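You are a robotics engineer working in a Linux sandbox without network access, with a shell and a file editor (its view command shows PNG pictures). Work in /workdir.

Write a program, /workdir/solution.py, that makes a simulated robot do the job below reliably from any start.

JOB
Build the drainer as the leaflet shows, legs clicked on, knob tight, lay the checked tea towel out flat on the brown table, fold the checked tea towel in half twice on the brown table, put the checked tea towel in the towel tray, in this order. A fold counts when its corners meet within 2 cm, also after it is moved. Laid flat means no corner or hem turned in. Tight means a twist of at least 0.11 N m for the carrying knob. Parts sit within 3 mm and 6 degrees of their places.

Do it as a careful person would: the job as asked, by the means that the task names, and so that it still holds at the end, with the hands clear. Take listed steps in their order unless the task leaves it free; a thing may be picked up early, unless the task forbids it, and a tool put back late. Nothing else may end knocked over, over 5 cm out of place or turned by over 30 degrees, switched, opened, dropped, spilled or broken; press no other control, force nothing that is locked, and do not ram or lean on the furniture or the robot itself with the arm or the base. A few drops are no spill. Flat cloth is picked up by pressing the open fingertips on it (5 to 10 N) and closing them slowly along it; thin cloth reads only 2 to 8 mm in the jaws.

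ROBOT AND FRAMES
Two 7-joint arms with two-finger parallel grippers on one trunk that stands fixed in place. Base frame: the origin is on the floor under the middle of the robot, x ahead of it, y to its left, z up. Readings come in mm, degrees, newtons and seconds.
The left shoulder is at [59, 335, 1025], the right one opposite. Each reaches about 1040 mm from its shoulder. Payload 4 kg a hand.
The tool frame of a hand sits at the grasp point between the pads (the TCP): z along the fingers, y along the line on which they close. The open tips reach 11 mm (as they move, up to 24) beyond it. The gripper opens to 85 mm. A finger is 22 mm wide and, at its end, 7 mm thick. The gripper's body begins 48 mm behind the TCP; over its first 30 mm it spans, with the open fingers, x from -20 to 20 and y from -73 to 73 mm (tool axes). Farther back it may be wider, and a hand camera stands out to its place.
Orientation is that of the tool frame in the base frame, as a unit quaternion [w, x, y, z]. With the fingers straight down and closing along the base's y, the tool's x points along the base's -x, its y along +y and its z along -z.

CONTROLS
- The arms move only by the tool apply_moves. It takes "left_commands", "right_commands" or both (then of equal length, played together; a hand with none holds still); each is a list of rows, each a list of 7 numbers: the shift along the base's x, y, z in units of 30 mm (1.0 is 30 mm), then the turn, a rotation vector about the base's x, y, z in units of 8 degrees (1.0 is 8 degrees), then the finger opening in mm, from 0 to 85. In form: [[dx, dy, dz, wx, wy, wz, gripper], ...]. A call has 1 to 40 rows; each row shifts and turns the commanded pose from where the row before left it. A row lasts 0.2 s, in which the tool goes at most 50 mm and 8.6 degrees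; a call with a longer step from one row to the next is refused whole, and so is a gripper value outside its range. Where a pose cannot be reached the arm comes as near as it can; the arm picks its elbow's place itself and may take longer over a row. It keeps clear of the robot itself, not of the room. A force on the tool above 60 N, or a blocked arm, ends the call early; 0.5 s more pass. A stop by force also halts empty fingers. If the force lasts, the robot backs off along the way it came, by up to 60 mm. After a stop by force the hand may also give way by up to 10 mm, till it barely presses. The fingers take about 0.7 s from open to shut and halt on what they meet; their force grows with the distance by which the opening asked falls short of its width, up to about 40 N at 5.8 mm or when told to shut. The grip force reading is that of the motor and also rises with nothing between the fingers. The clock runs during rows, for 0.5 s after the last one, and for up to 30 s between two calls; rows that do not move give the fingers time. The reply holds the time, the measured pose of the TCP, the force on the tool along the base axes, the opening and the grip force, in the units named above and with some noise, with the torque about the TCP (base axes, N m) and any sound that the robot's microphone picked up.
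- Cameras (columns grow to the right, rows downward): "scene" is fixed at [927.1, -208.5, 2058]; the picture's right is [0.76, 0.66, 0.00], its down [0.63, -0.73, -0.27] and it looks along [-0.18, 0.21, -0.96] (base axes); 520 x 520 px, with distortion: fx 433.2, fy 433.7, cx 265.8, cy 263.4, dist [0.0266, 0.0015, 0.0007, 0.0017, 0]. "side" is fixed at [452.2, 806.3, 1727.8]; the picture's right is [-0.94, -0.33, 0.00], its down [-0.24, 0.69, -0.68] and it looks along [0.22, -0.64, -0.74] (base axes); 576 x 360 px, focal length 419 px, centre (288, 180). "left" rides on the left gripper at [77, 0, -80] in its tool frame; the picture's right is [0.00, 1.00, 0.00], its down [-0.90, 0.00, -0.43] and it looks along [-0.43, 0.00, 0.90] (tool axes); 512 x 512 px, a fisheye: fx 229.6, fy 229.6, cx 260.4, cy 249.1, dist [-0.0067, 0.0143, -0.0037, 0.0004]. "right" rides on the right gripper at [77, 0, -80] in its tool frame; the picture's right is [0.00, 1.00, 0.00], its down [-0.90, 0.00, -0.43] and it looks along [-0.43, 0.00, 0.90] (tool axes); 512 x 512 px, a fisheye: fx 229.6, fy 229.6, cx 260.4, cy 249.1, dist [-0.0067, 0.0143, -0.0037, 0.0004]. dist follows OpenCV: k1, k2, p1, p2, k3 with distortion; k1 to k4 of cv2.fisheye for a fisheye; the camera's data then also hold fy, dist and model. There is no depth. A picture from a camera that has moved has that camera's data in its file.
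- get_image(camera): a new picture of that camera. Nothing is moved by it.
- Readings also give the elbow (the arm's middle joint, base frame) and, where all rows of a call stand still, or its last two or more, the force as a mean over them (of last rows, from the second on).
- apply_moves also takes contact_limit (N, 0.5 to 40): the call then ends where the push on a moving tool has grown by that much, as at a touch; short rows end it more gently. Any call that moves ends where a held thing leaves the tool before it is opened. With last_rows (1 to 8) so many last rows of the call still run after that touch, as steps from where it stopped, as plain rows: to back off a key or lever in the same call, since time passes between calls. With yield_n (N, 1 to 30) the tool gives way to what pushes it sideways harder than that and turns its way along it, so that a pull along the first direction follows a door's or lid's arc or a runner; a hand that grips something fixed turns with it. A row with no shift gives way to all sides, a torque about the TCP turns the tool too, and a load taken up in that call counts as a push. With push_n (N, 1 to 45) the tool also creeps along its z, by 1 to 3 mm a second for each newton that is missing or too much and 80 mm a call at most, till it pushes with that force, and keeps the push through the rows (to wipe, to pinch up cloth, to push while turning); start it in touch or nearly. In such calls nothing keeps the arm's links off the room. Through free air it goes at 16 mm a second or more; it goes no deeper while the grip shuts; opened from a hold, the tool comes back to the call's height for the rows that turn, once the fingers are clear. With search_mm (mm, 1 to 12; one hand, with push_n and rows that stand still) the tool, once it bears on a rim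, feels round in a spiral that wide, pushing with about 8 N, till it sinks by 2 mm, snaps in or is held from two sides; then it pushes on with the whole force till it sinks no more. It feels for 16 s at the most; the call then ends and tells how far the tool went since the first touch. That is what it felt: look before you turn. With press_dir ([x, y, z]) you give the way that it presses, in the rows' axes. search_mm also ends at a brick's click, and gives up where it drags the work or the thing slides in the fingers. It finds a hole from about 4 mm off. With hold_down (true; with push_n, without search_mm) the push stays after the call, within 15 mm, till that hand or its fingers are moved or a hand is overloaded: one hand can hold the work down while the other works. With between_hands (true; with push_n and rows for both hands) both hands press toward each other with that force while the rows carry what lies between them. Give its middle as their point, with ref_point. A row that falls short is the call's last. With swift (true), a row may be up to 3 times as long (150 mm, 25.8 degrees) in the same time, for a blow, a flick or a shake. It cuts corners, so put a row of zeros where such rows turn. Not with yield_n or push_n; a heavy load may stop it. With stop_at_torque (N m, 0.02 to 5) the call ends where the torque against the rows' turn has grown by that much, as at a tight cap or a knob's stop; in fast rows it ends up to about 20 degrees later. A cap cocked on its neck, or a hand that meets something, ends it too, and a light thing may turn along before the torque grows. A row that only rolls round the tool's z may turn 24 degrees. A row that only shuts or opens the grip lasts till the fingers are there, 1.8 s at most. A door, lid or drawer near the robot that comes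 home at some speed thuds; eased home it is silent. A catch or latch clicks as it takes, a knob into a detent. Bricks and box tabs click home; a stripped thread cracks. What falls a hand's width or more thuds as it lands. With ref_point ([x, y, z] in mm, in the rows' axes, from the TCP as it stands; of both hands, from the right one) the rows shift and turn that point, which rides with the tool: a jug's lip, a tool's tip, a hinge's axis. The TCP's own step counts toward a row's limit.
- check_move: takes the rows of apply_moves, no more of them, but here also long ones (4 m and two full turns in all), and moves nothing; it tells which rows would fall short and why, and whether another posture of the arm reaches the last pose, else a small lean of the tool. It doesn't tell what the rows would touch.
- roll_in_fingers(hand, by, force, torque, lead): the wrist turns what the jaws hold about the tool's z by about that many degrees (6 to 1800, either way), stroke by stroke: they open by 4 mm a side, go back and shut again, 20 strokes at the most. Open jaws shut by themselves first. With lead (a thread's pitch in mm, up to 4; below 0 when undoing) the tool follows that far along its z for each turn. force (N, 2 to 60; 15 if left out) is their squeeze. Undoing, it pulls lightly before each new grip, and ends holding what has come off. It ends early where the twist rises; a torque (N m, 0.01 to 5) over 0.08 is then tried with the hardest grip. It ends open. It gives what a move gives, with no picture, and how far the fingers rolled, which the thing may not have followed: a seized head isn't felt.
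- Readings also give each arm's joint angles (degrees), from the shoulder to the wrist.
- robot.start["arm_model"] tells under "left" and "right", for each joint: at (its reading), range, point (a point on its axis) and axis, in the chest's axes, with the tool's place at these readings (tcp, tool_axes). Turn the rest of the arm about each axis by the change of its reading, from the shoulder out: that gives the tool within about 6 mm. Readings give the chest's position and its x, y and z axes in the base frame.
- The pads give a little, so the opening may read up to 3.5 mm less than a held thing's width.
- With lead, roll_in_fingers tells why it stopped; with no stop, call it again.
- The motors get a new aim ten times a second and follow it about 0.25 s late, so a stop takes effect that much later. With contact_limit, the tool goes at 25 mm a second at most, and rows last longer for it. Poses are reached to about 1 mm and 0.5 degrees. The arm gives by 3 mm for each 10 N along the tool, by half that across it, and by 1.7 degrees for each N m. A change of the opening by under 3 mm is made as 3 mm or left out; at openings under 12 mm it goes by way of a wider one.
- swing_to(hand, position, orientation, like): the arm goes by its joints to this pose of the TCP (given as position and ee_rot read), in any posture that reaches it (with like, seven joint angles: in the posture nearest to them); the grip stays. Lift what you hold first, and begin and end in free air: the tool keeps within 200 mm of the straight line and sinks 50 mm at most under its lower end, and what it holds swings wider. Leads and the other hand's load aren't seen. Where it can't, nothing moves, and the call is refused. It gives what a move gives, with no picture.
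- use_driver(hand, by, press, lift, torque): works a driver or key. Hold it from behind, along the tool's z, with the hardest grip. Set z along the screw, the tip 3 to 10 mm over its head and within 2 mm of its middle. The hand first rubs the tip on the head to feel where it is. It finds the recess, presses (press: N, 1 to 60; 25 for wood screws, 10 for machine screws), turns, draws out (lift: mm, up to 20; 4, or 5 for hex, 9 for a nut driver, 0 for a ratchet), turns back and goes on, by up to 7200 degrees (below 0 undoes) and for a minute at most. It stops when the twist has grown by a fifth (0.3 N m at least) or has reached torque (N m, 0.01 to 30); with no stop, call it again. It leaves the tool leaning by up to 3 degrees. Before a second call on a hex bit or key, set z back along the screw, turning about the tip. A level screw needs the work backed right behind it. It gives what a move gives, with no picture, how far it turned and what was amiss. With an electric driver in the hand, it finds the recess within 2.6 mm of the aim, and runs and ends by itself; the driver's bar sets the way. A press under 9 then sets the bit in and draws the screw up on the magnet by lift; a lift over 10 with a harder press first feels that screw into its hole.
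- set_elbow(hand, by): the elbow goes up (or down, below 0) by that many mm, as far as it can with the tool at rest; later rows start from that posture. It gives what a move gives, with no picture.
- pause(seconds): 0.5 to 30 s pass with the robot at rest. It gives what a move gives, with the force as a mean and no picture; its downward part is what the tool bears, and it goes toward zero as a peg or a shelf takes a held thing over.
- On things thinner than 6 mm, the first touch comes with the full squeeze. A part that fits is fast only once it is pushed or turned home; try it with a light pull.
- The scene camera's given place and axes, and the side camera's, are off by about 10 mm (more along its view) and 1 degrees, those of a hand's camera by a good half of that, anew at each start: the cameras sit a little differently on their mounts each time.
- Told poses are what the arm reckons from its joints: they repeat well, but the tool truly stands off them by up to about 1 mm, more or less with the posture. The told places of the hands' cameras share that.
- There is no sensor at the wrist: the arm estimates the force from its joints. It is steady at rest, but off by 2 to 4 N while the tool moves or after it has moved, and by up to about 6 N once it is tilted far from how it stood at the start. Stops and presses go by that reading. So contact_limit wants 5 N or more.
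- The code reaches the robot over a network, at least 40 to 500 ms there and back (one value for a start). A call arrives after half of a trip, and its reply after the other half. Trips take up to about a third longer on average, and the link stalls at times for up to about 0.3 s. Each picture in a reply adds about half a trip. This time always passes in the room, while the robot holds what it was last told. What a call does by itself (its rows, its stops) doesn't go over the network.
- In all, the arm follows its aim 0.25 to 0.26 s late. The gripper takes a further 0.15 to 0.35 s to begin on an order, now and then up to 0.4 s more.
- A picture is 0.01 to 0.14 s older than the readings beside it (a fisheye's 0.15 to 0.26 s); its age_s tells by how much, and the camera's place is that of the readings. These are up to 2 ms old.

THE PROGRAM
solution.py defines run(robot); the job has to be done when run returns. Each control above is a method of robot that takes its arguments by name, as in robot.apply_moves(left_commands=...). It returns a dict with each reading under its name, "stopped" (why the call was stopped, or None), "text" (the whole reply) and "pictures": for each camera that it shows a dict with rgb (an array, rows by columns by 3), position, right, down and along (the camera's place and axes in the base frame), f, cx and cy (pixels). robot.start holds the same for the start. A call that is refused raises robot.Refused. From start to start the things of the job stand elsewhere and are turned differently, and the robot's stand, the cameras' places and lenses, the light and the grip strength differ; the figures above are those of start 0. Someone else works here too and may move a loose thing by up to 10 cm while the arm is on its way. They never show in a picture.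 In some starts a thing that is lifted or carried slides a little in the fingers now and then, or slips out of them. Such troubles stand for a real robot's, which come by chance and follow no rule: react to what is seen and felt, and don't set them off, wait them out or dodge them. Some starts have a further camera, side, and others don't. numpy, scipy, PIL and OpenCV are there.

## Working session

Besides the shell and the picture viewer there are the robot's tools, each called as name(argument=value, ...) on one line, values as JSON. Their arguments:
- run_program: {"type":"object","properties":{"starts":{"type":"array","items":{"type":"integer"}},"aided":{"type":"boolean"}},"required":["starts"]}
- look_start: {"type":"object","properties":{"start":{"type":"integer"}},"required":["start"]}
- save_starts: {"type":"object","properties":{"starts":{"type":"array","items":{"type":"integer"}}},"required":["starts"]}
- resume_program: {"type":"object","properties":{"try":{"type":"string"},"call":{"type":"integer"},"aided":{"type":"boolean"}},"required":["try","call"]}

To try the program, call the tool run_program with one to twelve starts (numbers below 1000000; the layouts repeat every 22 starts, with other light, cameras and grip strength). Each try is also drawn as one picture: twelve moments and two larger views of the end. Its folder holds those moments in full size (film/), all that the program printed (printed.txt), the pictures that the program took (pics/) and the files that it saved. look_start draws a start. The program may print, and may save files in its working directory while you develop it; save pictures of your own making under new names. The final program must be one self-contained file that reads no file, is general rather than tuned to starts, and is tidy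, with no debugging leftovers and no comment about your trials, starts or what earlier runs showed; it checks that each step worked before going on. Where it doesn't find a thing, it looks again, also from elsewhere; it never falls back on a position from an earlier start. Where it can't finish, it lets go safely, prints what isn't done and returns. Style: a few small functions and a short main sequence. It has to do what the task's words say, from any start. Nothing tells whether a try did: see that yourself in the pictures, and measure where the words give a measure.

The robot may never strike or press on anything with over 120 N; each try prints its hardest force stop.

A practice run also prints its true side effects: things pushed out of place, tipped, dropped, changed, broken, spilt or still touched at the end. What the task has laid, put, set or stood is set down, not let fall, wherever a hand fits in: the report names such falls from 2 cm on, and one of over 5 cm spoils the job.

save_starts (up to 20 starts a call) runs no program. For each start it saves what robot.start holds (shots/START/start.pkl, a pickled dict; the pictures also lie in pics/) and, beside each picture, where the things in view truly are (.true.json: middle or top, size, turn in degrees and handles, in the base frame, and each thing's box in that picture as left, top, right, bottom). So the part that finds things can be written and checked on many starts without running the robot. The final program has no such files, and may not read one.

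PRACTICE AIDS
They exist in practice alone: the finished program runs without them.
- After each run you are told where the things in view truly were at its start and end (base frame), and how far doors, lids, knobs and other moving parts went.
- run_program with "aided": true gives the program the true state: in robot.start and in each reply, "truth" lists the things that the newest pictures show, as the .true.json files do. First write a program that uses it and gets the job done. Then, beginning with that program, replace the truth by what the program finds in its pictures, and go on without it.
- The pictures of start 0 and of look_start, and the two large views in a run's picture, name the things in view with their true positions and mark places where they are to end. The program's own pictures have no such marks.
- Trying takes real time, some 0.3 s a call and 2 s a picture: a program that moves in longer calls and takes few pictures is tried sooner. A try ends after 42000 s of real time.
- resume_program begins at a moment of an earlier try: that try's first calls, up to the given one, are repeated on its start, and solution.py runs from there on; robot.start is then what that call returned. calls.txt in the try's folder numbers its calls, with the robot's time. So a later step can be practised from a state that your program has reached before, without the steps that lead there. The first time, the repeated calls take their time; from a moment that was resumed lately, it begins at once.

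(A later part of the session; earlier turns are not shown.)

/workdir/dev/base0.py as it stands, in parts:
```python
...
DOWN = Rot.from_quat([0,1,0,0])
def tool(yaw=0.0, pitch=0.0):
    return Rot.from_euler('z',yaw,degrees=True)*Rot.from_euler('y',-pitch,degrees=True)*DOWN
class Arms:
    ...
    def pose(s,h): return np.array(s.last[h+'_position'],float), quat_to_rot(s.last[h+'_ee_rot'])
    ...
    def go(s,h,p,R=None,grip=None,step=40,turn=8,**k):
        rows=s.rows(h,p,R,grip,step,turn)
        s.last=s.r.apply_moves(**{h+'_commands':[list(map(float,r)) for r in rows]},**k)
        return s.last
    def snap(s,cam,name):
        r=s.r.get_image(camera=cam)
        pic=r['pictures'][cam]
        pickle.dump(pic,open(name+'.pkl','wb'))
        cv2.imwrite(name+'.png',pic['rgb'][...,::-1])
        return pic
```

```bash
cd /workdir; ls -R runs/003_start0 | head -70; cat runs/003_start0/calls.txt; head -30 runs/003_start0/printed.txt
```

```text
runs/003_start0:
a0.pkl
a0.png
a1.pkl
a1.png
a2.pkl
a2.png
a3.pkl
a3.png
a4.pkl
a4.png
a5.pkl
a5.png
a6.pkl
a6.png
a7.pkl
a7.png
calls.txt
film
film.png
pics
printed.txt
solution.py

runs/003_start0/film:
00_0s.png
01_0s.png
02_6s.png
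03_6s.png
04_6s.png
05_12s.png
06_12s.png
07_16s.png
08_16s.png
09_16s.png
10_16s.png
11_16s.png

runs/003_start0/pics:
000_left.json
000_left.png
000_right.json
000_right.png
000_scene.json
000_scene.png
000_side.json
000_side.png
002_left.json
002_left.png
004_left.json
004_left.png
007_left.json
007_left.png
009_left.json
009_left.png
011_left.json
011_left.png
014_left.json
014_left.png
016_left.json
016_left.png
018_left.json
018_left.png
019_scene.json
019_scene.png
1 2.3 s apply_moves
2 2.4 s get_image
3 4.9 s apply_moves
4 5.0 s get_image
5 6.2 s apply_moves
6 6.3 s get_image
7 8.0 s apply_moves
8 8.1 s get_image
9 10.4 s apply_moves
10 10.4 s get_image
11 12.5 s apply_moves
12 12.6 s get_image
13 14.0 s apply_moves
14 14.0 s get_image
15 15.8 s apply_moves
16 15.9 s get_image
17 16.0 s get_image
time: 2.3
left_position: [620.0, 329.0, 1050.9]
left_ee_rot: [0.001, 0.0, 1.0, 0.0]
left_contact_force: [0.4, 0.6, -0.7]
left_ft_torque: [-0.03, 0.16, -0.05]
left_width: 85.2
left_finger_force: 0.0
left_joint angles: [-13.4, 38.8, -30.6, 54.7, 18.6, 90.5, 168.8]
left_elbow: [312.1, 396.1, 1355.3]
right_position: [431.3, -159.4, 1079.9]
right_ee_rot: [0.001, -0.001, 1.0, 0.0]
right_contact_force: [-0.5, 0.7, -0.7]
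right_ft_torque: [-0.13, -0.12, 0.09]
right_width: 85.2
right_finger_force: 0.0
right_joint angles: [-7.4, 18.4, -44.6, 83.7, 12.9, 83.1, 142.8]
right_elbow: [187.2, -354.0, 1425.1]
left joints allow a turn about the tool's z of: [10.0, -360.0]
chest position: [-0.0, 0.0, 1024.9]
chest axes: [[1.0, 0.0, 0.0], [0.0, 1.0, 0.0], [0.0, 0.0, 1.0]]
dict_keys(['stopped', 'text', 'time', 'left_position', 'left_ee_rot', 'left_contact_force', 'left_ft_torque', 'left_width', 'left_finger_force', 'left_joint angles', 'left_elbow', 'right_position', 'right_ee_rot', 'right_contact_force', 'right_ft_torque', 'right_width', 'right_finger_force', 'right_joint angles', 'right_elbow', "left joints allow a turn about the tool's z of", 'chest position', 'chest axes', 'truth', 'pictures']) dict_keys([])
time: 4.9
left_position: [799.7, 350.9, 1048.6]
left_ee_rot: [0.216, 0.002, 0.976, 0.0]
left_contact_force: [0.5, -0.2, -0.9]
left_ft_torque: [0.1, 0.0, 0.0]
left_width: 85.2
left_finger_force: 0.0
left_joint angles: [-12.0, 47.3, -29.3, 43.7, 24.5, 68.1, 171.9]
left_elbow: [359.1, 400.2, 1312.0]
```

```bash
cd /workdir; cat > dev/mont.py <<'E'
import sys,cv2,numpy as np
# usage: mont.py out cols scale files...
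out,cols,sc=sys.argv[1],int(sys.argv[2]),float(sys.argv[3]); fs=sys.argv[4:]
ims=[]
for f in fs:
    im=cv2.imread(f); im=cv2.resize(im,None,fx=sc,fy=sc,interpolation=cv2.INTER_CUBIC if sc>1 else cv2.INTER_AREA)
    cv2.putText(im,'/'.join(f.split('/')[-2:])[:-4][-34:],(3,14),0,0.45,(0,255,255),1); ims.append(im)
H=max(i.shape[0] for i in ims); W=max(i.shape[1] for i in ims)
ims=[cv2.copyMakeBorder(i,0,H-i.shape[0],0,W-i.shape[1],0) for i in ims]
while len(ims)%cols: ims.append(np.zeros((H,W,3),np.uint8))
cv2.imwrite(out,np.vstack([np.hstack(ims[i:i+cols]) for i in range(0,len(ims),cols)]))
E
R=runs/003_start0; python3 dev/mont.py v/a.png 2 1.8 $R/a2.png $R/a3.png;  python3 dev/mont.py v/b.png 2 1.6 $R/a4.png $R/a5.png $R/a6.png $R/a7.png
```

```text
(no output)
```

View /workdir/v/a.png

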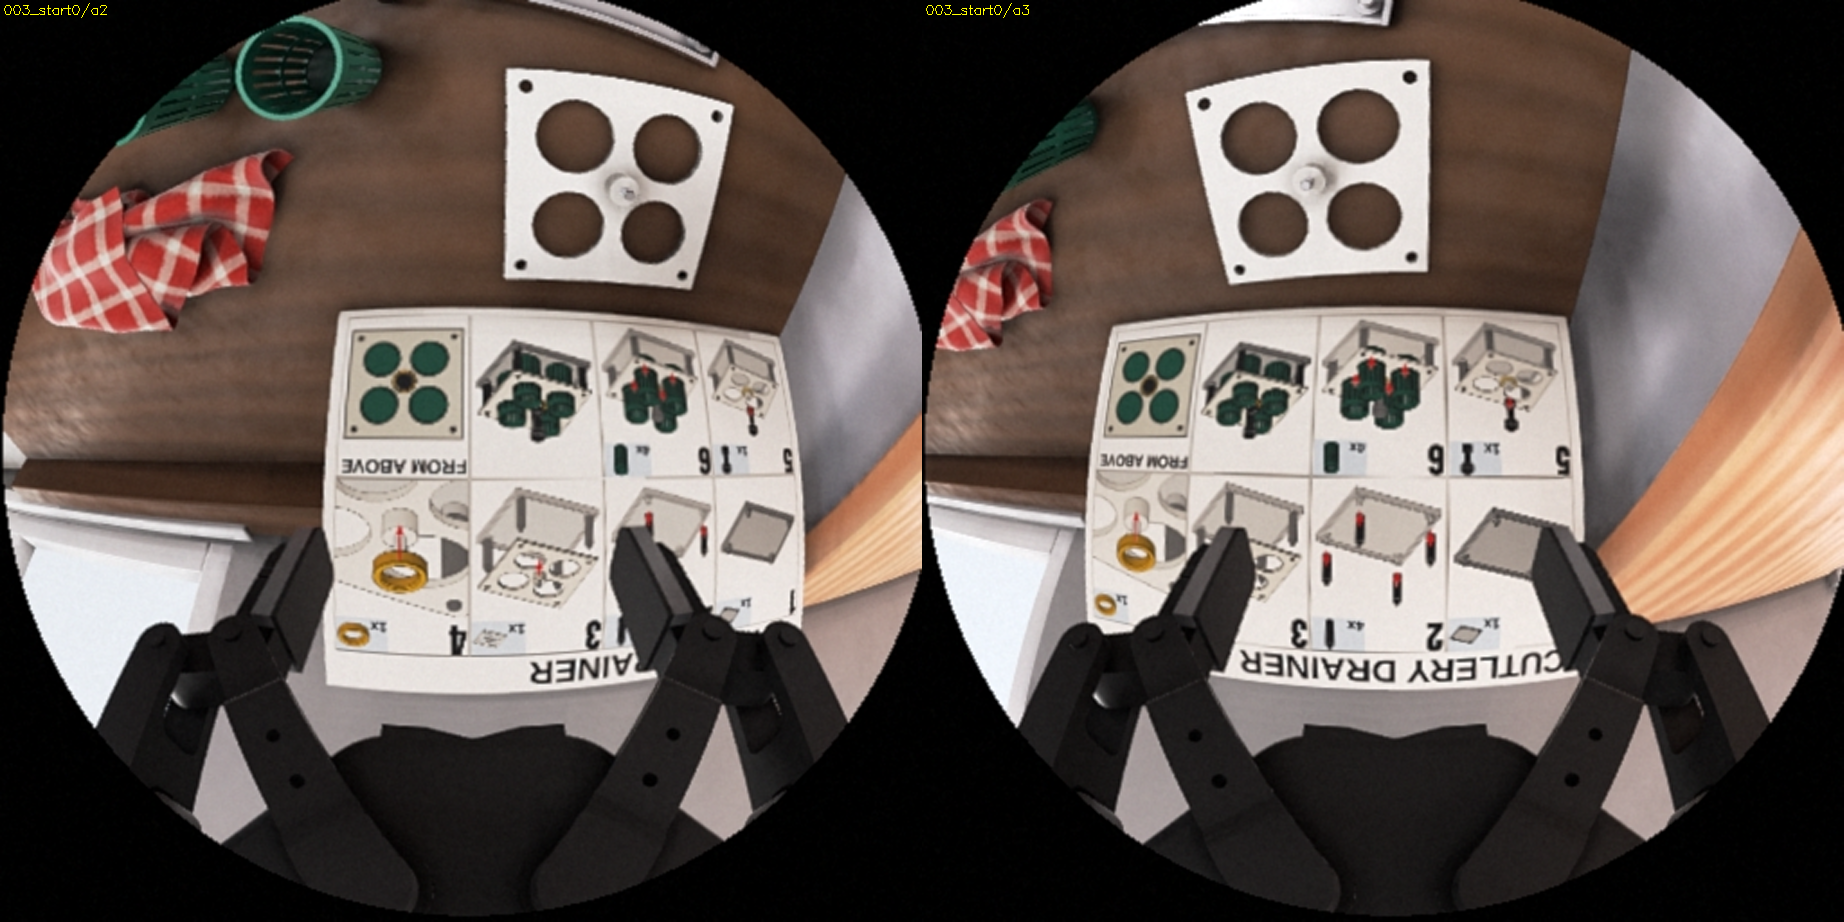

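View /workdir/v/b.png

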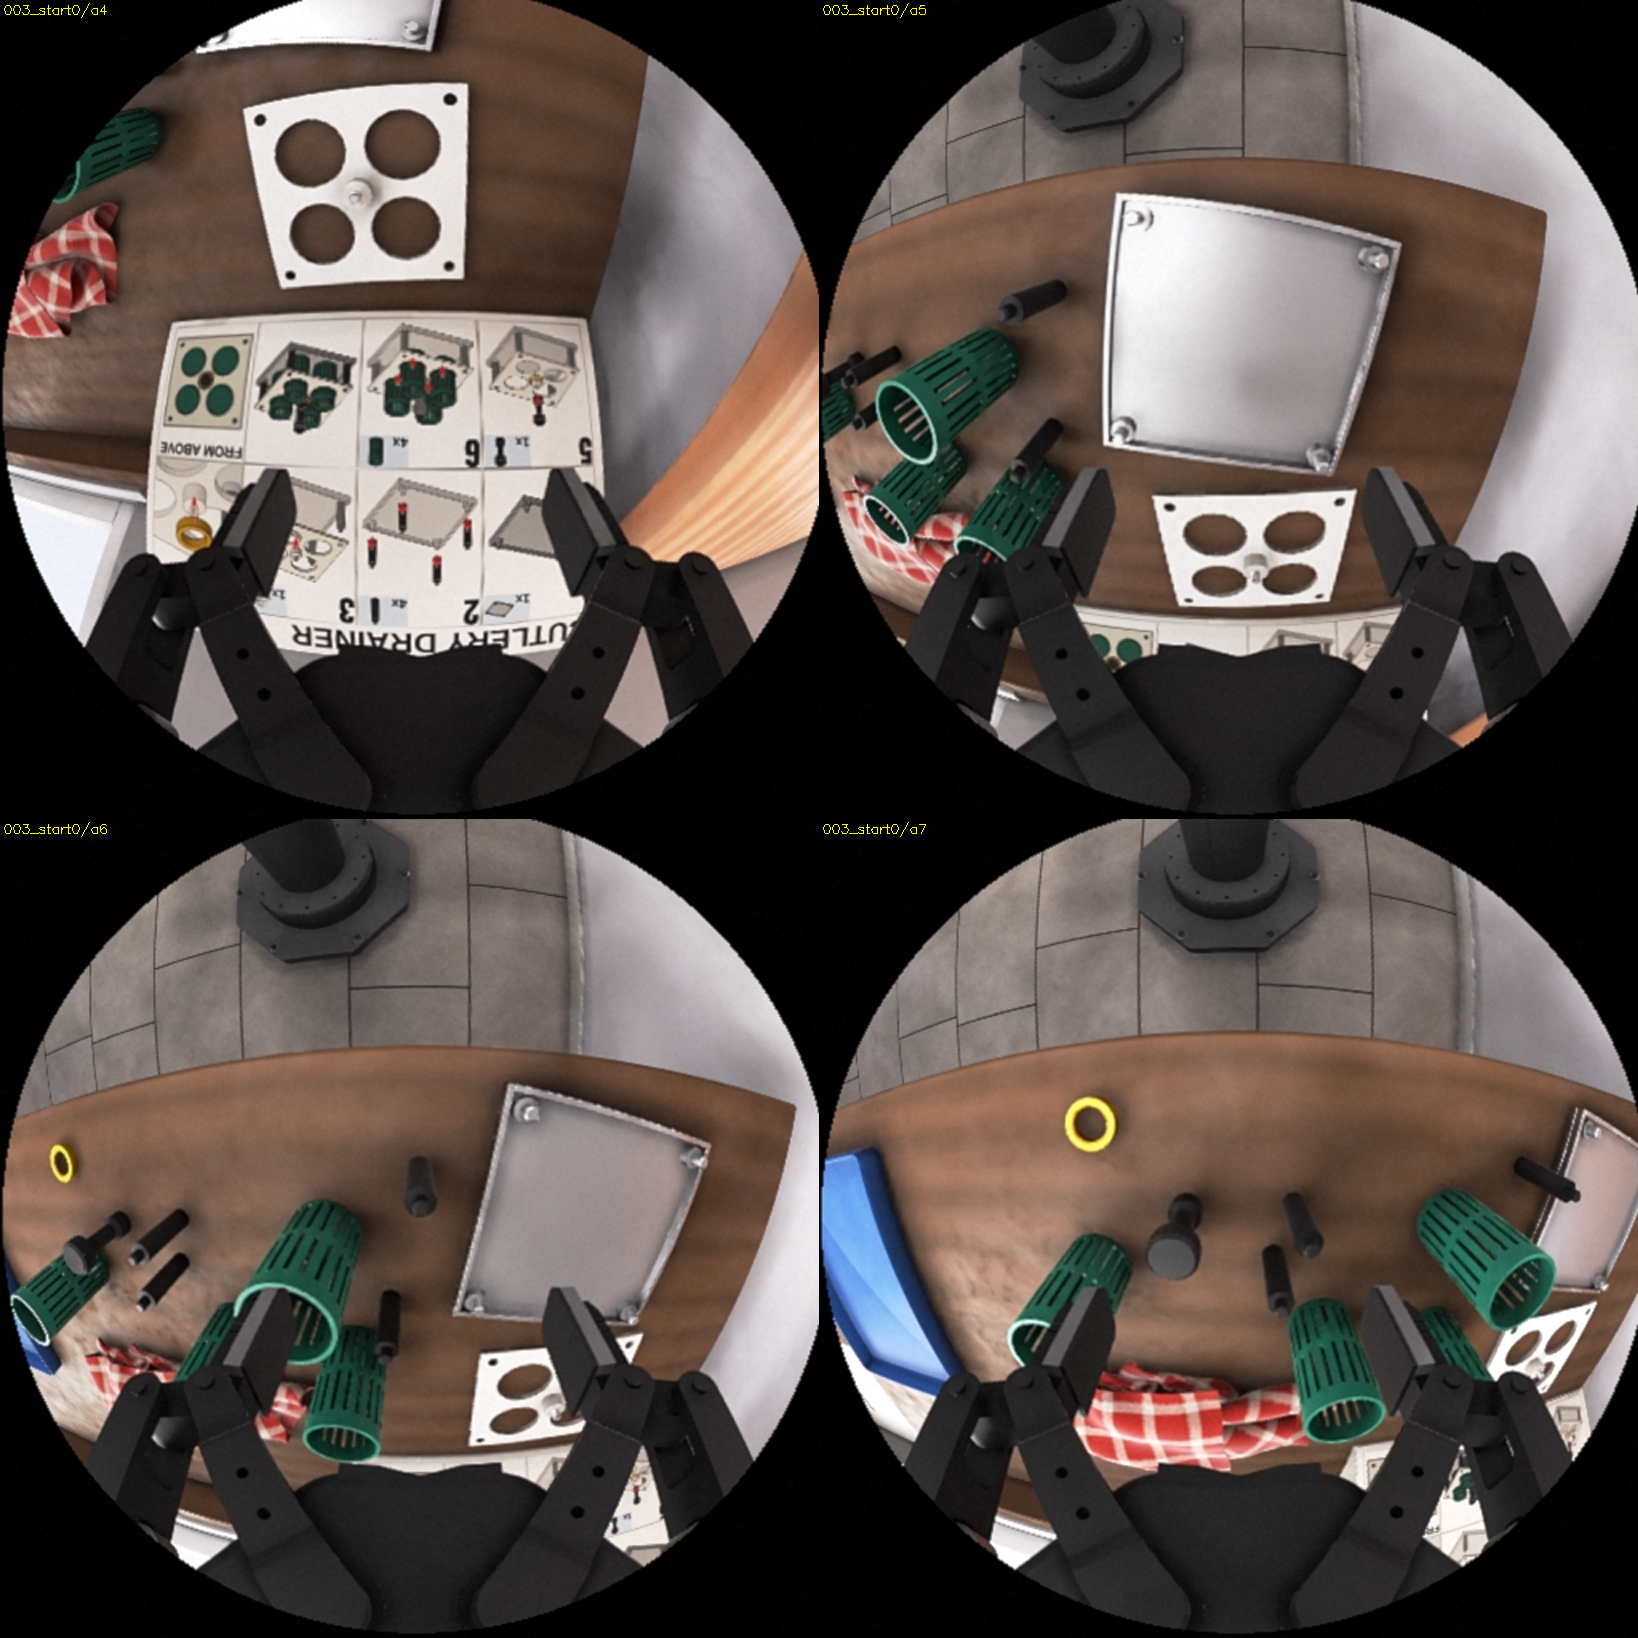

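```bash
cd /workdir; cat > dev/cam.py <<'E'
import numpy as np, cv2, pickle, json
def project(pic,P):
    P=np.asarray(P,float); d=P-np.asarray(pic['position'],float)
    x=d@np.asarray(pic['right']); y=d@np.asarray(pic['down']); z=d@np.asarray(pic['along'])
    k=pic.get('dist'); fy=pic.get('fy',pic['f'])
    if pic.get('model')=='fisheye':
        r=np.hypot(x,y)+1e-9; t=np.arctan2(r,z); t2=t*t
        s=t*(1+t2*(k[0]+t2*(k[1]+t2*(k[2]+t2*k[3]))))/r
        u,v=x*s,y*s
    else:
        u,v=x/z,y/z
        if k is not None:
            r2=u*u+v*v; g=1+r2*(k[0]+r2*(k[1]+r2*k[4]))
            u,v=u*g+2*k[2]*u*v+k[3]*(r2+2*u*u), v*g+k[2]*(r2+2*v*v)+2*k[3]*u*v
    return np.stack([pic['f']*u+pic['cx'],fy*v+pic['cy']],-1)
def rays(pic,uv):
    uv=np.asarray(uv,float); u=(uv[...,0]-pic['cx'])/pic['f']; v=(uv[...,1]-pic['cy'])/pic.get('fy',pic['f']); k=pic.get('dist')
    if pic.get('model')=='fisheye':
        rd=np.hypot(u,v)+1e-9; t=rd.copy()
        for _ in range(8):
            t2=t*t; t=rd/(1+t2*(k[0]+t2*(k[1]+t2*(k[2]+t2*k[3]))))
        x,y,z=np.sin(t)*u/rd,np.sin(t)*v/rd,np.cos(t)
    else:
        x,y=u.copy(),v.copy()
        if k is not None:
            for _ in range(8):
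                r2=x*x+y*y; g=1+r2*(k[0]+r2*(k[1]+r2*k[4]))
                x,y=(u-2*k[2]*x*y-k[3]*(r2+2*x*x))/g,(v-k[2]*(r2+2*y*y)-2*k[3]*x*y)/g
        z=np.ones_like(x)
    d=x[...,None]*np.asarray(pic['right'])+y[...,None]*np.asarray(pic['down'])+z[...,None]*np.asarray(pic['along'])
    return d/np.linalg.norm(d,axis=-1,keepdims=True)
def on_plane(pic,uv,z):
    d=rays(pic,uv); p=np.asarray(pic['position'],float)
    return p+d*((z-p[2])/d[...,2])[...,None]
def planeview(pic,o,ax,ay,W,H):
    g=np.asarray(o,float)+np.arange(W)[None,:,None]*np.asarray(ax,float)+np.arange(H)[:,None,None]*np.asarray(ay,float)
    m=project(pic,g).astype(np.float32)
    return cv2.remap(pic['rgb'],m[...,0],m[...,1],cv2.INTER_CUBIC)
def look_at(pic,P,half,N=400):
    """pinhole view at P, upright, half-width 'half' mm"""
    P=np.asarray(P,float); a=P-pic['position']; a/=np.linalg.norm(a)
    r=np.cross(a,[0,0,1.]); r/=np.linalg.norm(r); d=np.cross(a,r); s=2*half/N
    return planeview(pic,P-r*half-d*half,r*s,d*s,N,N)
def load(f):
    if f.endswith('.pkl'): return pickle.load(open(f,'rb'))
    p=json.load(open(f[:-4]+'.json')); p={k:(np.array(v) if isinstance(v,list) else v) for k,v in p.items()}
    p['rgb']=cv2.imread(f)[...,::-1].copy(); return p
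def save(f,rgb): cv2.imwrite(f,np.ascontiguousarray(rgb[...,::-1]))
def triang(obs):
    A=np.zeros((3,3));b=np.zeros(3)
    for pic,uv in obs:
        d=rays(pic,uv);M=np.eye(3)-np.outer(d,d);A+=M;b+=M@pic['position']
    return np.linalg.solve(A,b)
E
cat > t.py <<'E'
import sys; sys.path.insert(0,'dev')
from cam import *
R='runs/003_start0/'
a2,a3,a4=[load(R+n+'.pkl') for n in('a2','a3','a4')]
def f2(x,y): return (x/1.8,y/1.8)
def f3(x,y): return ((x-922)/1.8,y/1.8)
print(triang([(a2,f2(340,312)),(a3,f3(1113,326))]))
print(triang([(a2,f2(779,337)),(a3,f3(1567,317))]))
print(triang([(a2,f2(471,480)),(a3,f3(1190,476))]))
print(triang([(a2,f2(605,652)),(a3,f3(1309,651))]))
E
python3 t.py
```

```text
[921.6300622  162.59493755 746.21857796]
[922.4634663  579.49036569 749.94216509]
[990.22564865 271.77825767 868.19704328]
[1049.28996411  370.49953291  982.98102166]
```

```bash
cd /workdir; cat dev/base0.py > solution.py; cat >> solution.py <<'E'
def run(robot):
    A=Arms(robot)
    def g(p,R,n,**k):
        r=A.go('left',p,R,**k); print(n,r['left_position'],r['stopped'],r['left_joint angles'],r['left_elbow'])
        if n: A.snap('left',n)
    g([700,330,1050],tool(0,0),'')
    g([930,260,940],tool(0,60),'b0')
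    g([930,460,940],tool(0,60),'b1')
    g([900,460,880],tool(0,40),'b2')
    g([900,260,880],tool(0,40),'b3')
    g([830,374,880],tool(0,0),'')
    g([830,374,800],tool(0,0),'b4')
    g([790,374,790],tool(0,20),'b5')
    g([700,374,860],tool(0,0),'')
    g([580,420,800],tool(0,0),'b6')
    g([510,420,780],tool(0,25),'b7')
    g([500,420,860],tool(0,25),'')
    g([500,250,860],tool(0,25),'')
    g([520,250,800],tool(0,40),'b8')
    g([500,250,880],tool(0,25),'')
    g([500,10,880],tool(0,25),'')
    g([550,10,800],tool(0,40),'b9')
    g([530,-70,800],tool(0,10),'b10')
    g([530,-70,900],tool(0,0),'')
    g([720,84,900],tool(0,0),'b11')
    g([880,-40,950],tool(0,0),'b12')
E
```

```text
(no output)
```

run_program(starts=[0], aided=true)

```text
start 0: the program ran to its end; ended at 40 s after 34 calls; force stops 0; side effects: none; picture: runs/004_start0/film.png
truly, at the start (base frame, mm): drainer base middle [610.0, 358.0, 754.0], turned -99.0 degrees; hole plate middle [809.0, 374.0, 755.0], turned -88.0 degrees; cutlery cup middle [725.0, 188.0, 789.0], turned -90.0 degrees; cutlery cup middle [617.0, 175.0, 789.0], turned -103.0 degrees; cutlery cup middle [708.0, 84.0, 789.0], turned -92.0 degrees; cutlery cup middle [652.0, -84.0, 789.0], turned -70.0 degrees; marker ring middle [548.0, -72.0, 744.0], turned -97.0 degrees; drainer leg middle [673.0, 219.0, 773.0], turned -83.0 degrees; drainer leg middle [605.0, 56.0, 773.0], turned -85.0 degrees; drainer leg middle [572.0, 240.0, 773.0], turned -87.0 degrees; drainer leg middle [644.0, 44.0, 773.0], turned -126.0 degrees; carrying knob middle [608.0, -14.0, 773.0], turned -75.0 degrees; checked tea towel middle [820.0, -42.0, 759.0], its own corners [[788.0, -34.0, 741.0], [814.0, -189.0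, 741.0], [760.0, 1.0, 767.0], [782.0, 147.0, 746.0]], 17% lying open; brown table top [810.0, -10.0, 740.0], turned -90.0 degrees; towel tray top [695.0, -420.0, 744.0], turned -90.0 degrees
truly, at the end (base frame, mm): drainer base middle [610.0, 358.0, 754.0], turned -99.0 degrees; hole plate middle [809.0, 374.0, 755.0], turned -88.0 degrees; cutlery cup middle [725.0, 188.0, 789.0], turned -90.0 degrees; cutlery cup middle [617.0, 175.0, 789.0], turned -103.0 degrees; cutlery cup middle [708.0, 84.0, 789.0], turned -92.0 degrees; cutlery cup middle [652.0, -84.0, 789.0], turned -70.0 degrees; marker ring middle [548.0, -72.0, 744.0], turned -97.0 degrees; drainer leg middle [673.0, 219.0, 773.0], turned -83.0 degrees; drainer leg middle [605.0, 56.0, 773.0], turned -85.0 degrees; drainer leg middle [572.0, 240.0, 773.0], turned -87.0 degrees; drainer leg middle [644.0, 44.0, 773.0], turned -126.0 degrees; carrying knob middle [608.0, -14.0, 773.0], turned -75.0 degrees; checked tea towel middle [820.0, -42.0, 759.0], its own corners [[788.0, -34.0, 741.0], [814.0, -189.0, 741.0], [760.0, 1.0, 767.0], [782.0, 147.0, 746.0]], 17% lying open; brown table top [810.0, -10.0, 740.0], turned -90.0 degrees; towel tray top [695.0, -420.0, 744.0], turned -90.0 degrees; leaflet middle [1016.0, 369.0, 873.0], turned -91.0 degrees
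 [700.3, 330.4, 1050.6] None [-4.6, 55.0, -27.4, 20.5, 23.0, 106.5, 174.9] [401.1, 364.1, 1269.3]
b0 [930.0, 260.8, 939.9] None [15.0, 55.3, 17.5, 69.2, 43.1, -4.0, 122.2] [396.9, 246.1, 1263.2]
b1 [930.3, 456.2, 941.2] None [-22.5, 58.3, -23.2, 65.0, 70.6, 1.5, 131.2] [387.2, 471.8, 1248.0]
b2 [899.5, 462.1, 879.2] None [-27.9, 68.0, -49.7, 51.7, 58.1, 37.1, 163.1] [399.9, 518.9, 1187.1]
b3 [899.7, 260.7, 877.5] None [-8.5, 64.4, -40.3, 54.9, 64.9, 37.7, 138.1] [432.9, 392.9, 1209.9]
 [857.0, 329.9, 881.4] None [-3.2, 75.8, -49.6, 9.9, 48.9, 82.4, 175.6] [466.1, 360.1, 1133.0]
b4 [856.6, 331.1, 878.6] None [-3.0, 77.2, -63.4, 8.7, 63.2, 83.9, 175.2] [468.2, 361.1, 1124.1]
b5 [789.5, 374.1, 790.0] None [-26.5, 72.3, -61.1, 61.8, 69.8, 57.1, 149.4] [412.9, 516.1, 1158.1]
 [700.4, 374.1, 859.7] None [-23.5, 67.0, -62.8, 52.6, 55.8, 84.4, 158.2] [410.0, 491.9, 1193.9]
b6 [579.3, 420.6, 800.2] None [-41.6, 63.6, -64.5, 86.5, 59.9, 69.1, 146.9] [333.9, 584.9, 1217.0]
b7 [510.9, 419.3, 779.5] None [-54.5, 54.6, -58.4, 126.6, 107.9, 36.9, 98.6] [250.9, 611.9, 1272.9]
 [500.1, 419.9, 860.1] None [-61.2, 42.1, -66.3, 125.2, 82.8, 33.4, 118.2] [185.8, 577.9, 1340.7]
 [499.5, 250.8, 859.7] None [-30.1, 40.5, -64.5, 125.8, 86.8, 43.7, 86.9] [288.0, 473.0, 1347.8]
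b8 [520.0, 250.2, 800.7] None [-22.7, 58.6, -58.5, 138.2, 131.4, 66.6, 49.2] [385.9, 475.0, 1248.1]
 [499.3, 249.0, 879.4] None [-32.9, 41.6, -71.5, 124.5, 83.6, 49.5, 89.6] [285.0, 488.2, 1342.9]
 [501.4, 11.0, 880.1] None [8.3, 49.8, -64.0, 101.8, 78.6, 65.4, 77.4] [376.0, 293.1, 1301.2]
b9 [549.4, 9.7, 800.3] None [16.5, 58.6, -50.1, 108.0, 107.0, 65.1, 51.9] [404.0, 236.0, 1248.0]
b10 [533.6, -53.7, 799.5] None [15.2, 64.7, -61.4, 82.8, 76.4, 67.6, 88.0] [427.0, 239.1, 1210.0]
 [533.8, -53.5, 799.9] None [15.2, 64.6, -61.4, 83.0, 76.5, 67.5, 87.9] [427.0, 239.1, 1210.0]
b11 [720.7, 83.1, 900.7] None [15.7, 73.8, -64.8, 13.1, 62.0, 100.4, 152.5] [449.9, 229.9, 1147.8]
b12 [725.5, 78.2, 902.2] None [18.8, 75.1, -64.0, 5.8, 62.6, 102.0, 156.2] [446.1, 208.1, 1138.8]
```

```bash
cd /workdir; cat > t.py <<'E'
import sys; sys.path.insert(0,'dev')
from cam import *
R='runs/004_start0/'
P={n:load(R+n+'.pkl') for n in ['b%d'%i for i in range(13)]}
up=np.array([0.49,0,0.872]); o=np.array([922,580,747.])
def lv(n,y0,y1,h0,h1,s=0.28):
    return planeview(P[n],o+np.array([0,y0-580,0])+up*h1,np.array([0,-s,0]),-up*s,int((y0-y1)/s),int((h1-h0)/s))
a=np.hstack([lv('b1',580,370,135,285),lv('b0',370,160,135,285)])
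b=np.hstack([lv('b2',580,370,0,140),lv('b3',370,160,0,140)])
save('v/a.png',np.vstack([a,b]))
ims=[look_at(P['b5'],[809,374,752],45,500),look_at(P['b7'],[551,440,752],30,500),look_at(P['b8'],[572,240,773],45,500),look_at(P['b9'],[608,-14,773],50,500),look_at(P['b10'],[548,-72,744],30,500),look_at(P['b9'],[652,-84,789],70,500)]
save('v/b.png',np.vstack([np.hstack(ims[:3]),np.hstack(ims[3:])]))
E
python3 t.py
```

```text
(no output)
```

View /workdir/v/a.png

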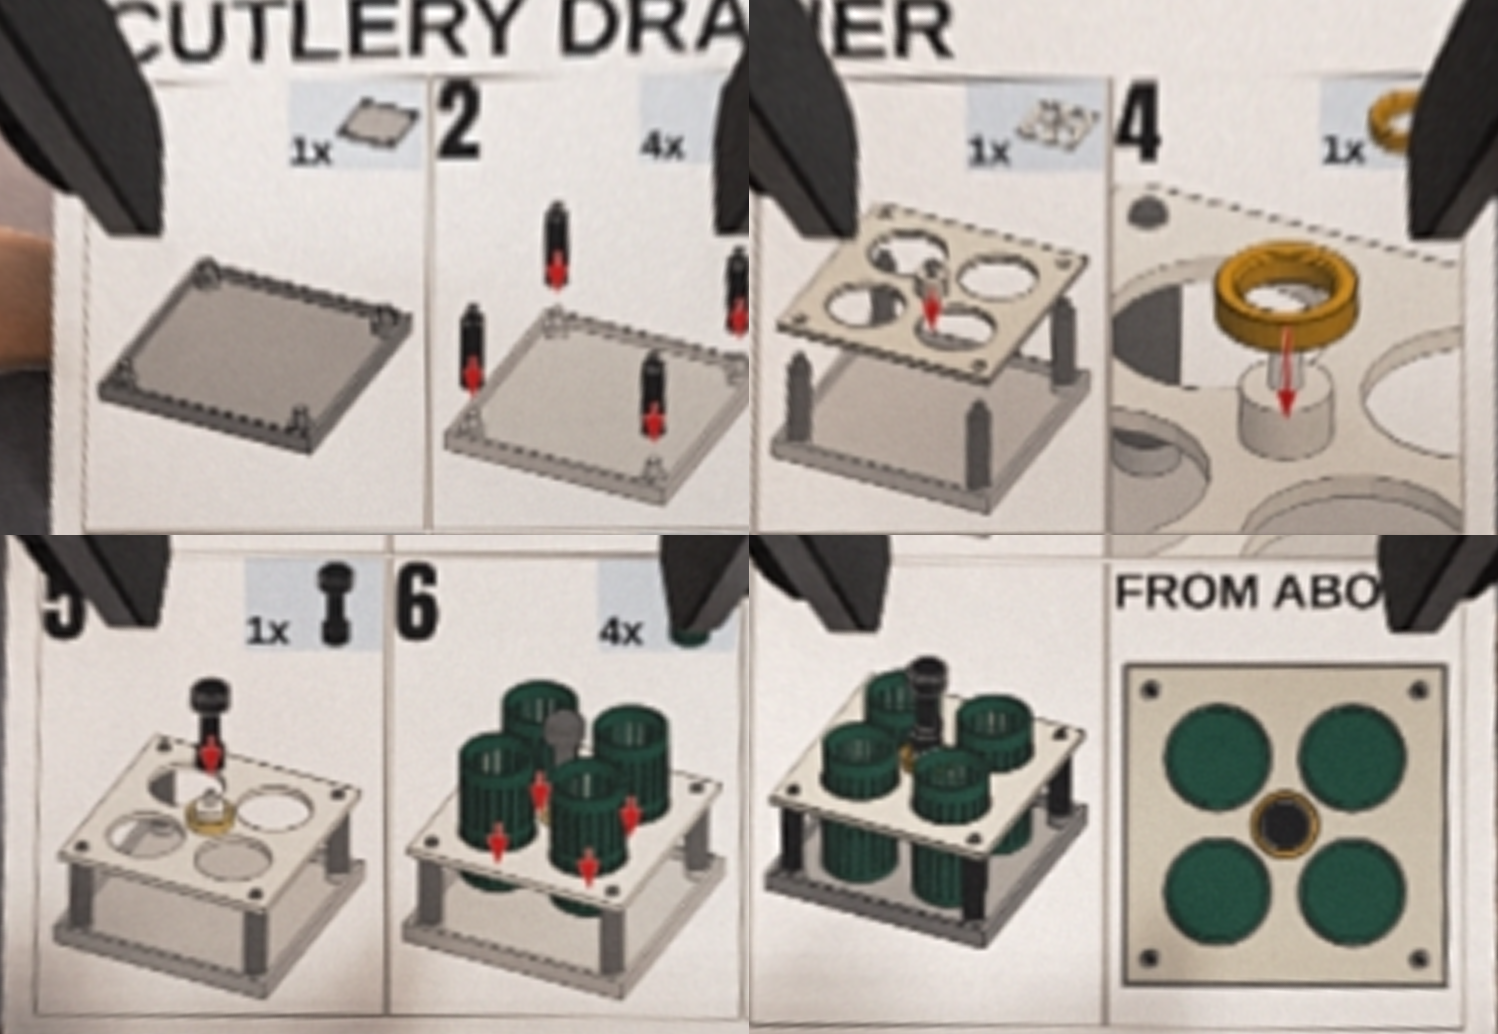

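View /workdir/v/b.png

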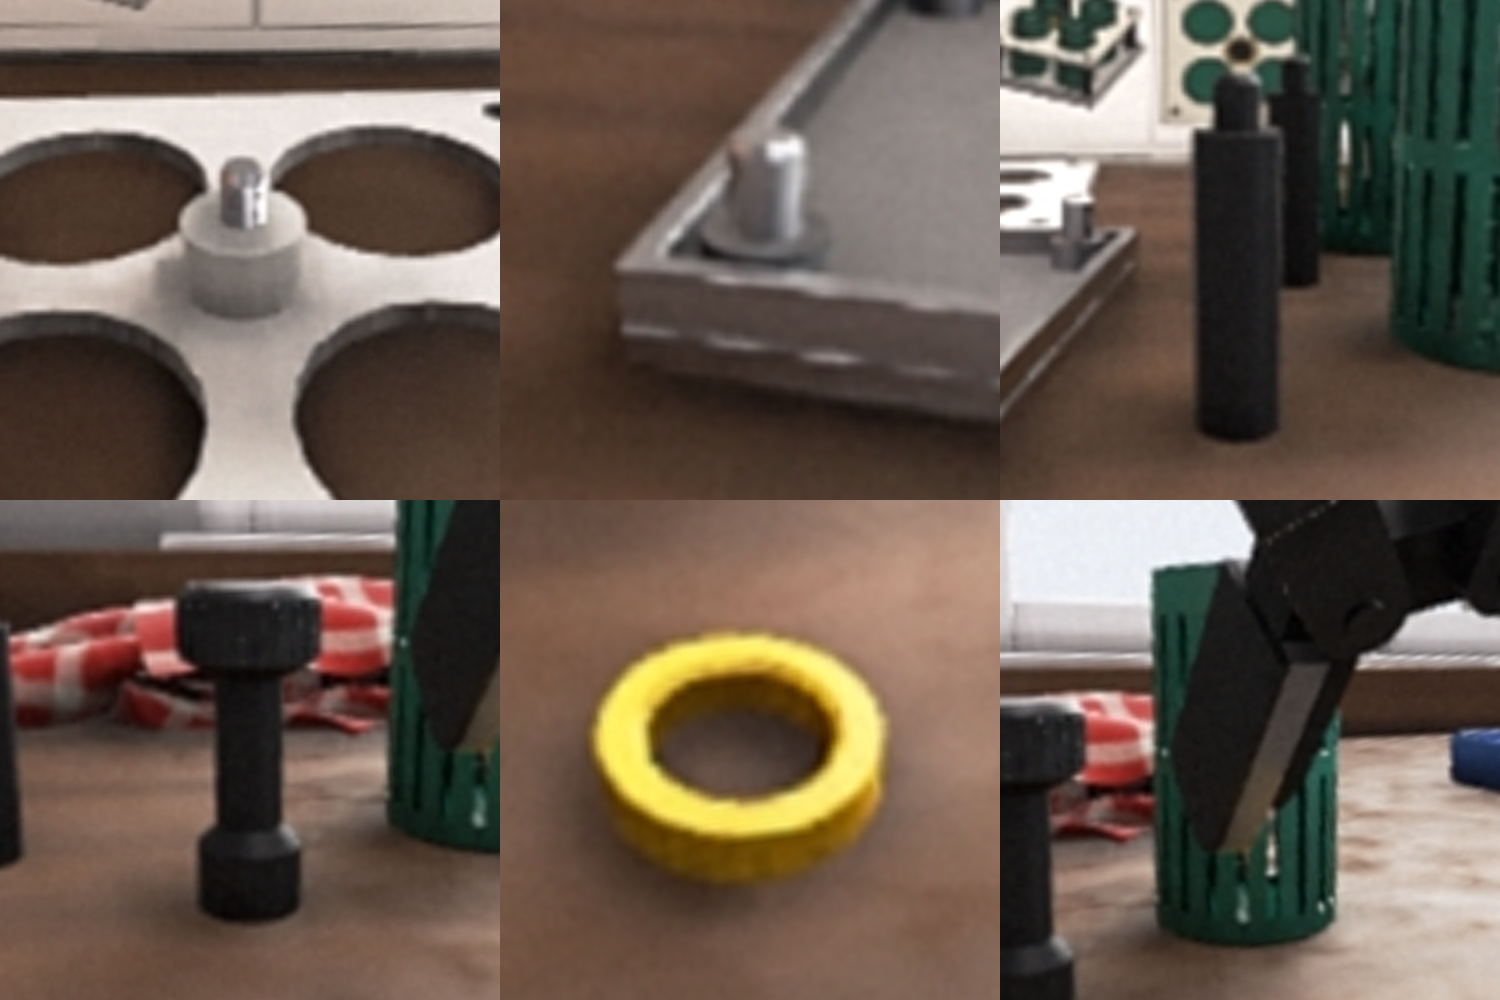

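```bash
cd /workdir; cat > t.py <<'E'
import sys; sys.path.insert(0,'dev')
from cam import *
R='runs/004_start0/'
b4=load('runs/003_start0/a4.pkl'); a5=load('runs/003_start0/a5.pkl')
def top(p,c,yaw,z,half=100,s=0.25):
    a=np.radians(yaw); ex=np.array([np.cos(a),np.sin(a),0]); ey=np.array([-np.sin(a),np.cos(a),0])
    o=np.array([c[0],c[1],z])+half*ex+half*ey
    im=planeview(p,o,-ey*s,-ex*s,int(2*half/s),int(2*half/s)).copy()
    for k in range(0,800,40):
        im[k,::4]=(0,255,0); im[::4,k]=(0,255,0)
    return im
save('v/a.png',np.hstack([top(b4,(809,374),2,745),top(a5,(610,358),-9,754)]))
import json
for s in range(22):
    t=json.load(open(f'shots/{s}/pics/000_scene.true.json'))
    print([x['own_corners'] for x in t['things'] if 'towel' in x['name'] and 'own_corners' in x],[ (x['centre'],x['yaw']) for x in t['things'] if 'leaflet' in x['name']])
E
python3 t.py
```

```text
[[[788.0, -34.0, 741.0], [814.0, -189.0, 741.0], [760.0, 1.0, 767.0], [782.0, 147.0, 746.0]]] []
[[[788.0, -34.0, 741.0], [814.0, -189.0, 741.0], [760.0, 1.0, 767.0], [782.0, 147.0, 746.0]]] []
[[[788.0, -34.0, 741.0], [814.0, -189.0, 741.0], [760.0, 1.0, 767.0], [782.0, 147.0, 746.0]]] []
[[[788.0, -34.0, 741.0], [814.0, -189.0, 741.0], [760.0, 1.0, 767.0], [782.0, 147.0, 746.0]]] []
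[[[788.0, -34.0, 741.0], [814.0, -189.0, 741.0], [760.0, 1.0, 767.0], [782.0, 147.0, 746.0]]] []
[[[788.0, -34.0, 741.0], [814.0, -189.0, 741.0], [760.0, 1.0, 767.0], [782.0, 147.0, 746.0]]] []
[[[788.0, -34.0, 741.0], [814.0, -189.0, 741.0], [760.0, 1.0, 767.0], [782.0, 147.0, 746.0]]] []
[[[788.0, -34.0, 741.0], [814.0, -189.0, 741.0], [760.0, 1.0, 767.0], [782.0, 147.0, 746.0]]] []
[[[788.0, -34.0, 741.0], [814.0, -189.0, 741.0], [760.0, 1.0, 767.0], [782.0, 147.0, 746.0]]] []
[[[788.0, -34.0, 741.0], [814.0, -189.0, 741.0], [760.0, 1.0, 767.0], [782.0, 147.0, 746.0]]] []
[[[788.0, -34.0, 741.0], [814.0, -189.0, 741.0], [760.0, 1.0, 767.0], [782.0, 147.0, 746.0]]] []
[[[788.0, -34.0, 741.0], [814.0, -189.0, 741.0], [760.0, 1.0, 767.0], [782.0, 147.0, 746.0]]] []
[[[788.0, -34.0, 741.0], [814.0, -189.0, 741.0], [760.0, 1.0, 767.0], [782.0, 147.0, 746.0]]] []
[[[788.0, -34.0, 741.0], [814.0, -189.0, 741.0], [760.0, 1.0, 767.0], [782.0, 147.0, 746.0]]] []
[[[788.0, -34.0, 741.0], [814.0, -189.0, 741.0], [760.0, 1.0, 767.0], [782.0, 147.0, 746.0]]] []
[[[788.0, -34.0, 741.0], [814.0, -189.0, 741.0], [760.0, 1.0, 767.0], [782.0, 147.0, 746.0]]] []
[[[788.0, -34.0, 741.0], [814.0, -189.0, 741.0], [760.0, 1.0, 767.0], [782.0, 147.0, 746.0]]] []
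[[[788.0, -34.0, 741.0], [814.0, -189.0, 741.0], [760.0, 1.0, 767.0], [782.0, 147.0, 746.0]]] []
[[[788.0, -34.0, 741.0], [814.0, -189.0, 741.0], [760.0, 1.0, 767.0], [782.0, 147.0, 746.0]]] []
[[[788.0, -34.0, 741.0], [814.0, -189.0, 741.0], [760.0, 1.0, 767.0], [782.0, 147.0, 746.0]]] []
[[[788.0, -34.0, 741.0], [814.0, -189.0, 741.0], [760.0, 1.0, 767.0], [782.0, 147.0, 746.0]]] []
[[[788.0, -34.0, 741.0], [814.0, -189.0, 741.0], [760.0, 1.0, 767.0], [782.0, 147.0, 746.0]]] []
```

View /workdir/v/a.png

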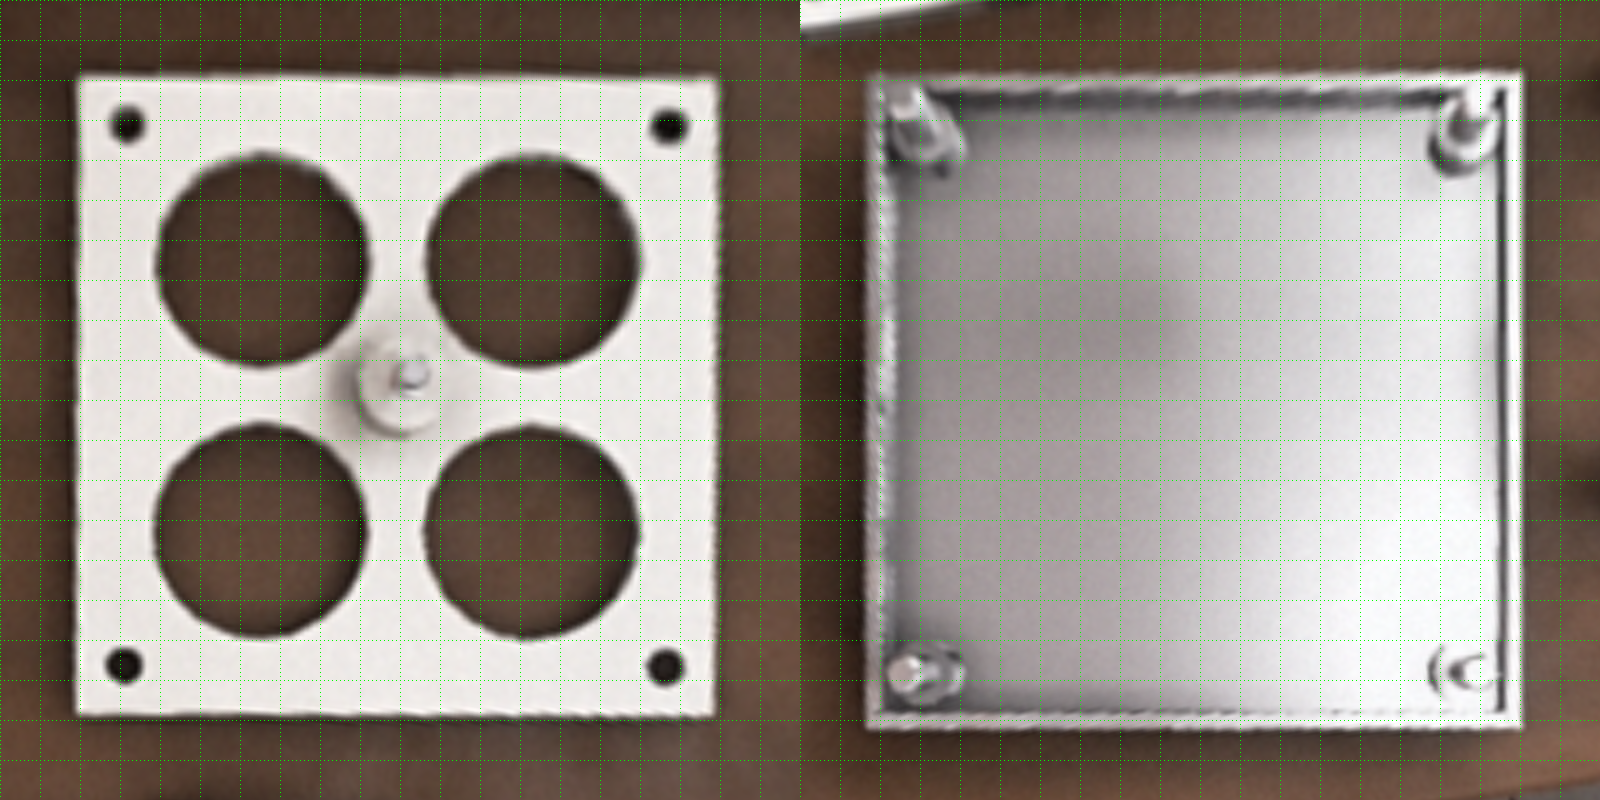

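```bash
cd /workdir; cat >> dev/base0.py <<'E'
    def raw(s,h,rows,**k):
        s.last=s.r.apply_moves(**{h+'_commands':[list(map(float,r)) for r in rows]},**k)
        return s.last
    def still(s,h,n=3,grip=None,**k):
        if grip is not None: s.grip[h]=grip
        return s.raw(h,[[0,0,0,0,0,0,s.grip[h]]]*n,**k)
    def show(s,h,tag=''):
        r=s.last
        std=('time','left_','right_','chest','left j','right j')
        extra=[l for l in r['text'].split('\n') if not l.startswith(std)]
        e=(s.pose(h)[1]*DOWN.inv()).as_euler('xyz',degrees=True).round(1)
        print(tag,'t',r.get('time'),r[h+'_position'],e,'F',r[h+'_contact_force'],'T',r[h+'_ft_torque'],'w',r[h+'_width'],r[h+'_finger_force'],'|',r['stopped'],extra,flush=True)
    def truth(s):
        t=s.r.get_image(camera='scene')['truth']
        return t
def tipz(w): return np.interp(w,[0,16,34,52,85],[24,23.5,22,19.5,11])
E
cat dev/base0.py > solution.py; cat >> solution.py <<'E'
def run(robot):
    A=Arms(robot); h='left'
    print(robot.start['truth'])
    b=np.array([610,358.]); a=np.radians(-9); M=np.array([[np.cos(a),-np.sin(a)],[np.sin(a),np.cos(a)]])
    pegs=[b+M@np.array(v) for v in[(68,68),(68,-68),(-68,68),(-68,-68)]]
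    # finger length
    for w in (0,16,34,52,85):
        A.go(h,[540,150,900] if w==0 else [540,150,775],tool(0,0),grip=w) 
        if w==0: A.go(h,[540,150,775],tool(0,0))
        A.go(h,[540,150,740],tool(0,0),step=1.0,contact_limit=6); A.show(h,'touch %d'%w)
        A.still(h,4); A.show(h,'   still')
        A.go(h,[540,150,775],tool(0,0))
    A.go(h,[540,150,900],tool(0,0),grip=36)
    legs=[((572,240),45),((673,219),20),((605,56),0),((644,44),-20)]
    for (xy,yaw),peg in zip(legs,pegs):
        R=tool(yaw,0)
        A.go(h,[*xy,900],R,grip=32); A.show(h,'hover')
        A.go(h,[*xy,815],R); A.show(h,'near')
        A.go(h,[*xy,800],R); A.show(h,'at')
        A.still(h,1,grip=0); A.show(h,'grip')
        A.go(h,[*xy,915],R); A.show(h,'lift')
        A.snap(h,'held%d'%xy[0])
        A.go(h,[*peg,915],R)
        A.go(h,[*peg,834],R); A.show(h,'over')
        A.go(h,[*peg,832],R); A.show(h,'over')
        A.snap(h,'over%d'%xy[0])
        A.go(h,[*peg,812],R,step=1,contact_limit=8); A.show(h,'touch')
        A.still(h,10,push_n=40,search_mm=4); A.show(h,'search')
        A.still(h,3); A.show(h,'rest')
        A.still(h,1,grip=32); A.show(h,'open')
        A.go(h,[*peg,900],R)
        A.snap(h,'done%d'%xy[0])
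E
```

```text
(no output)
```

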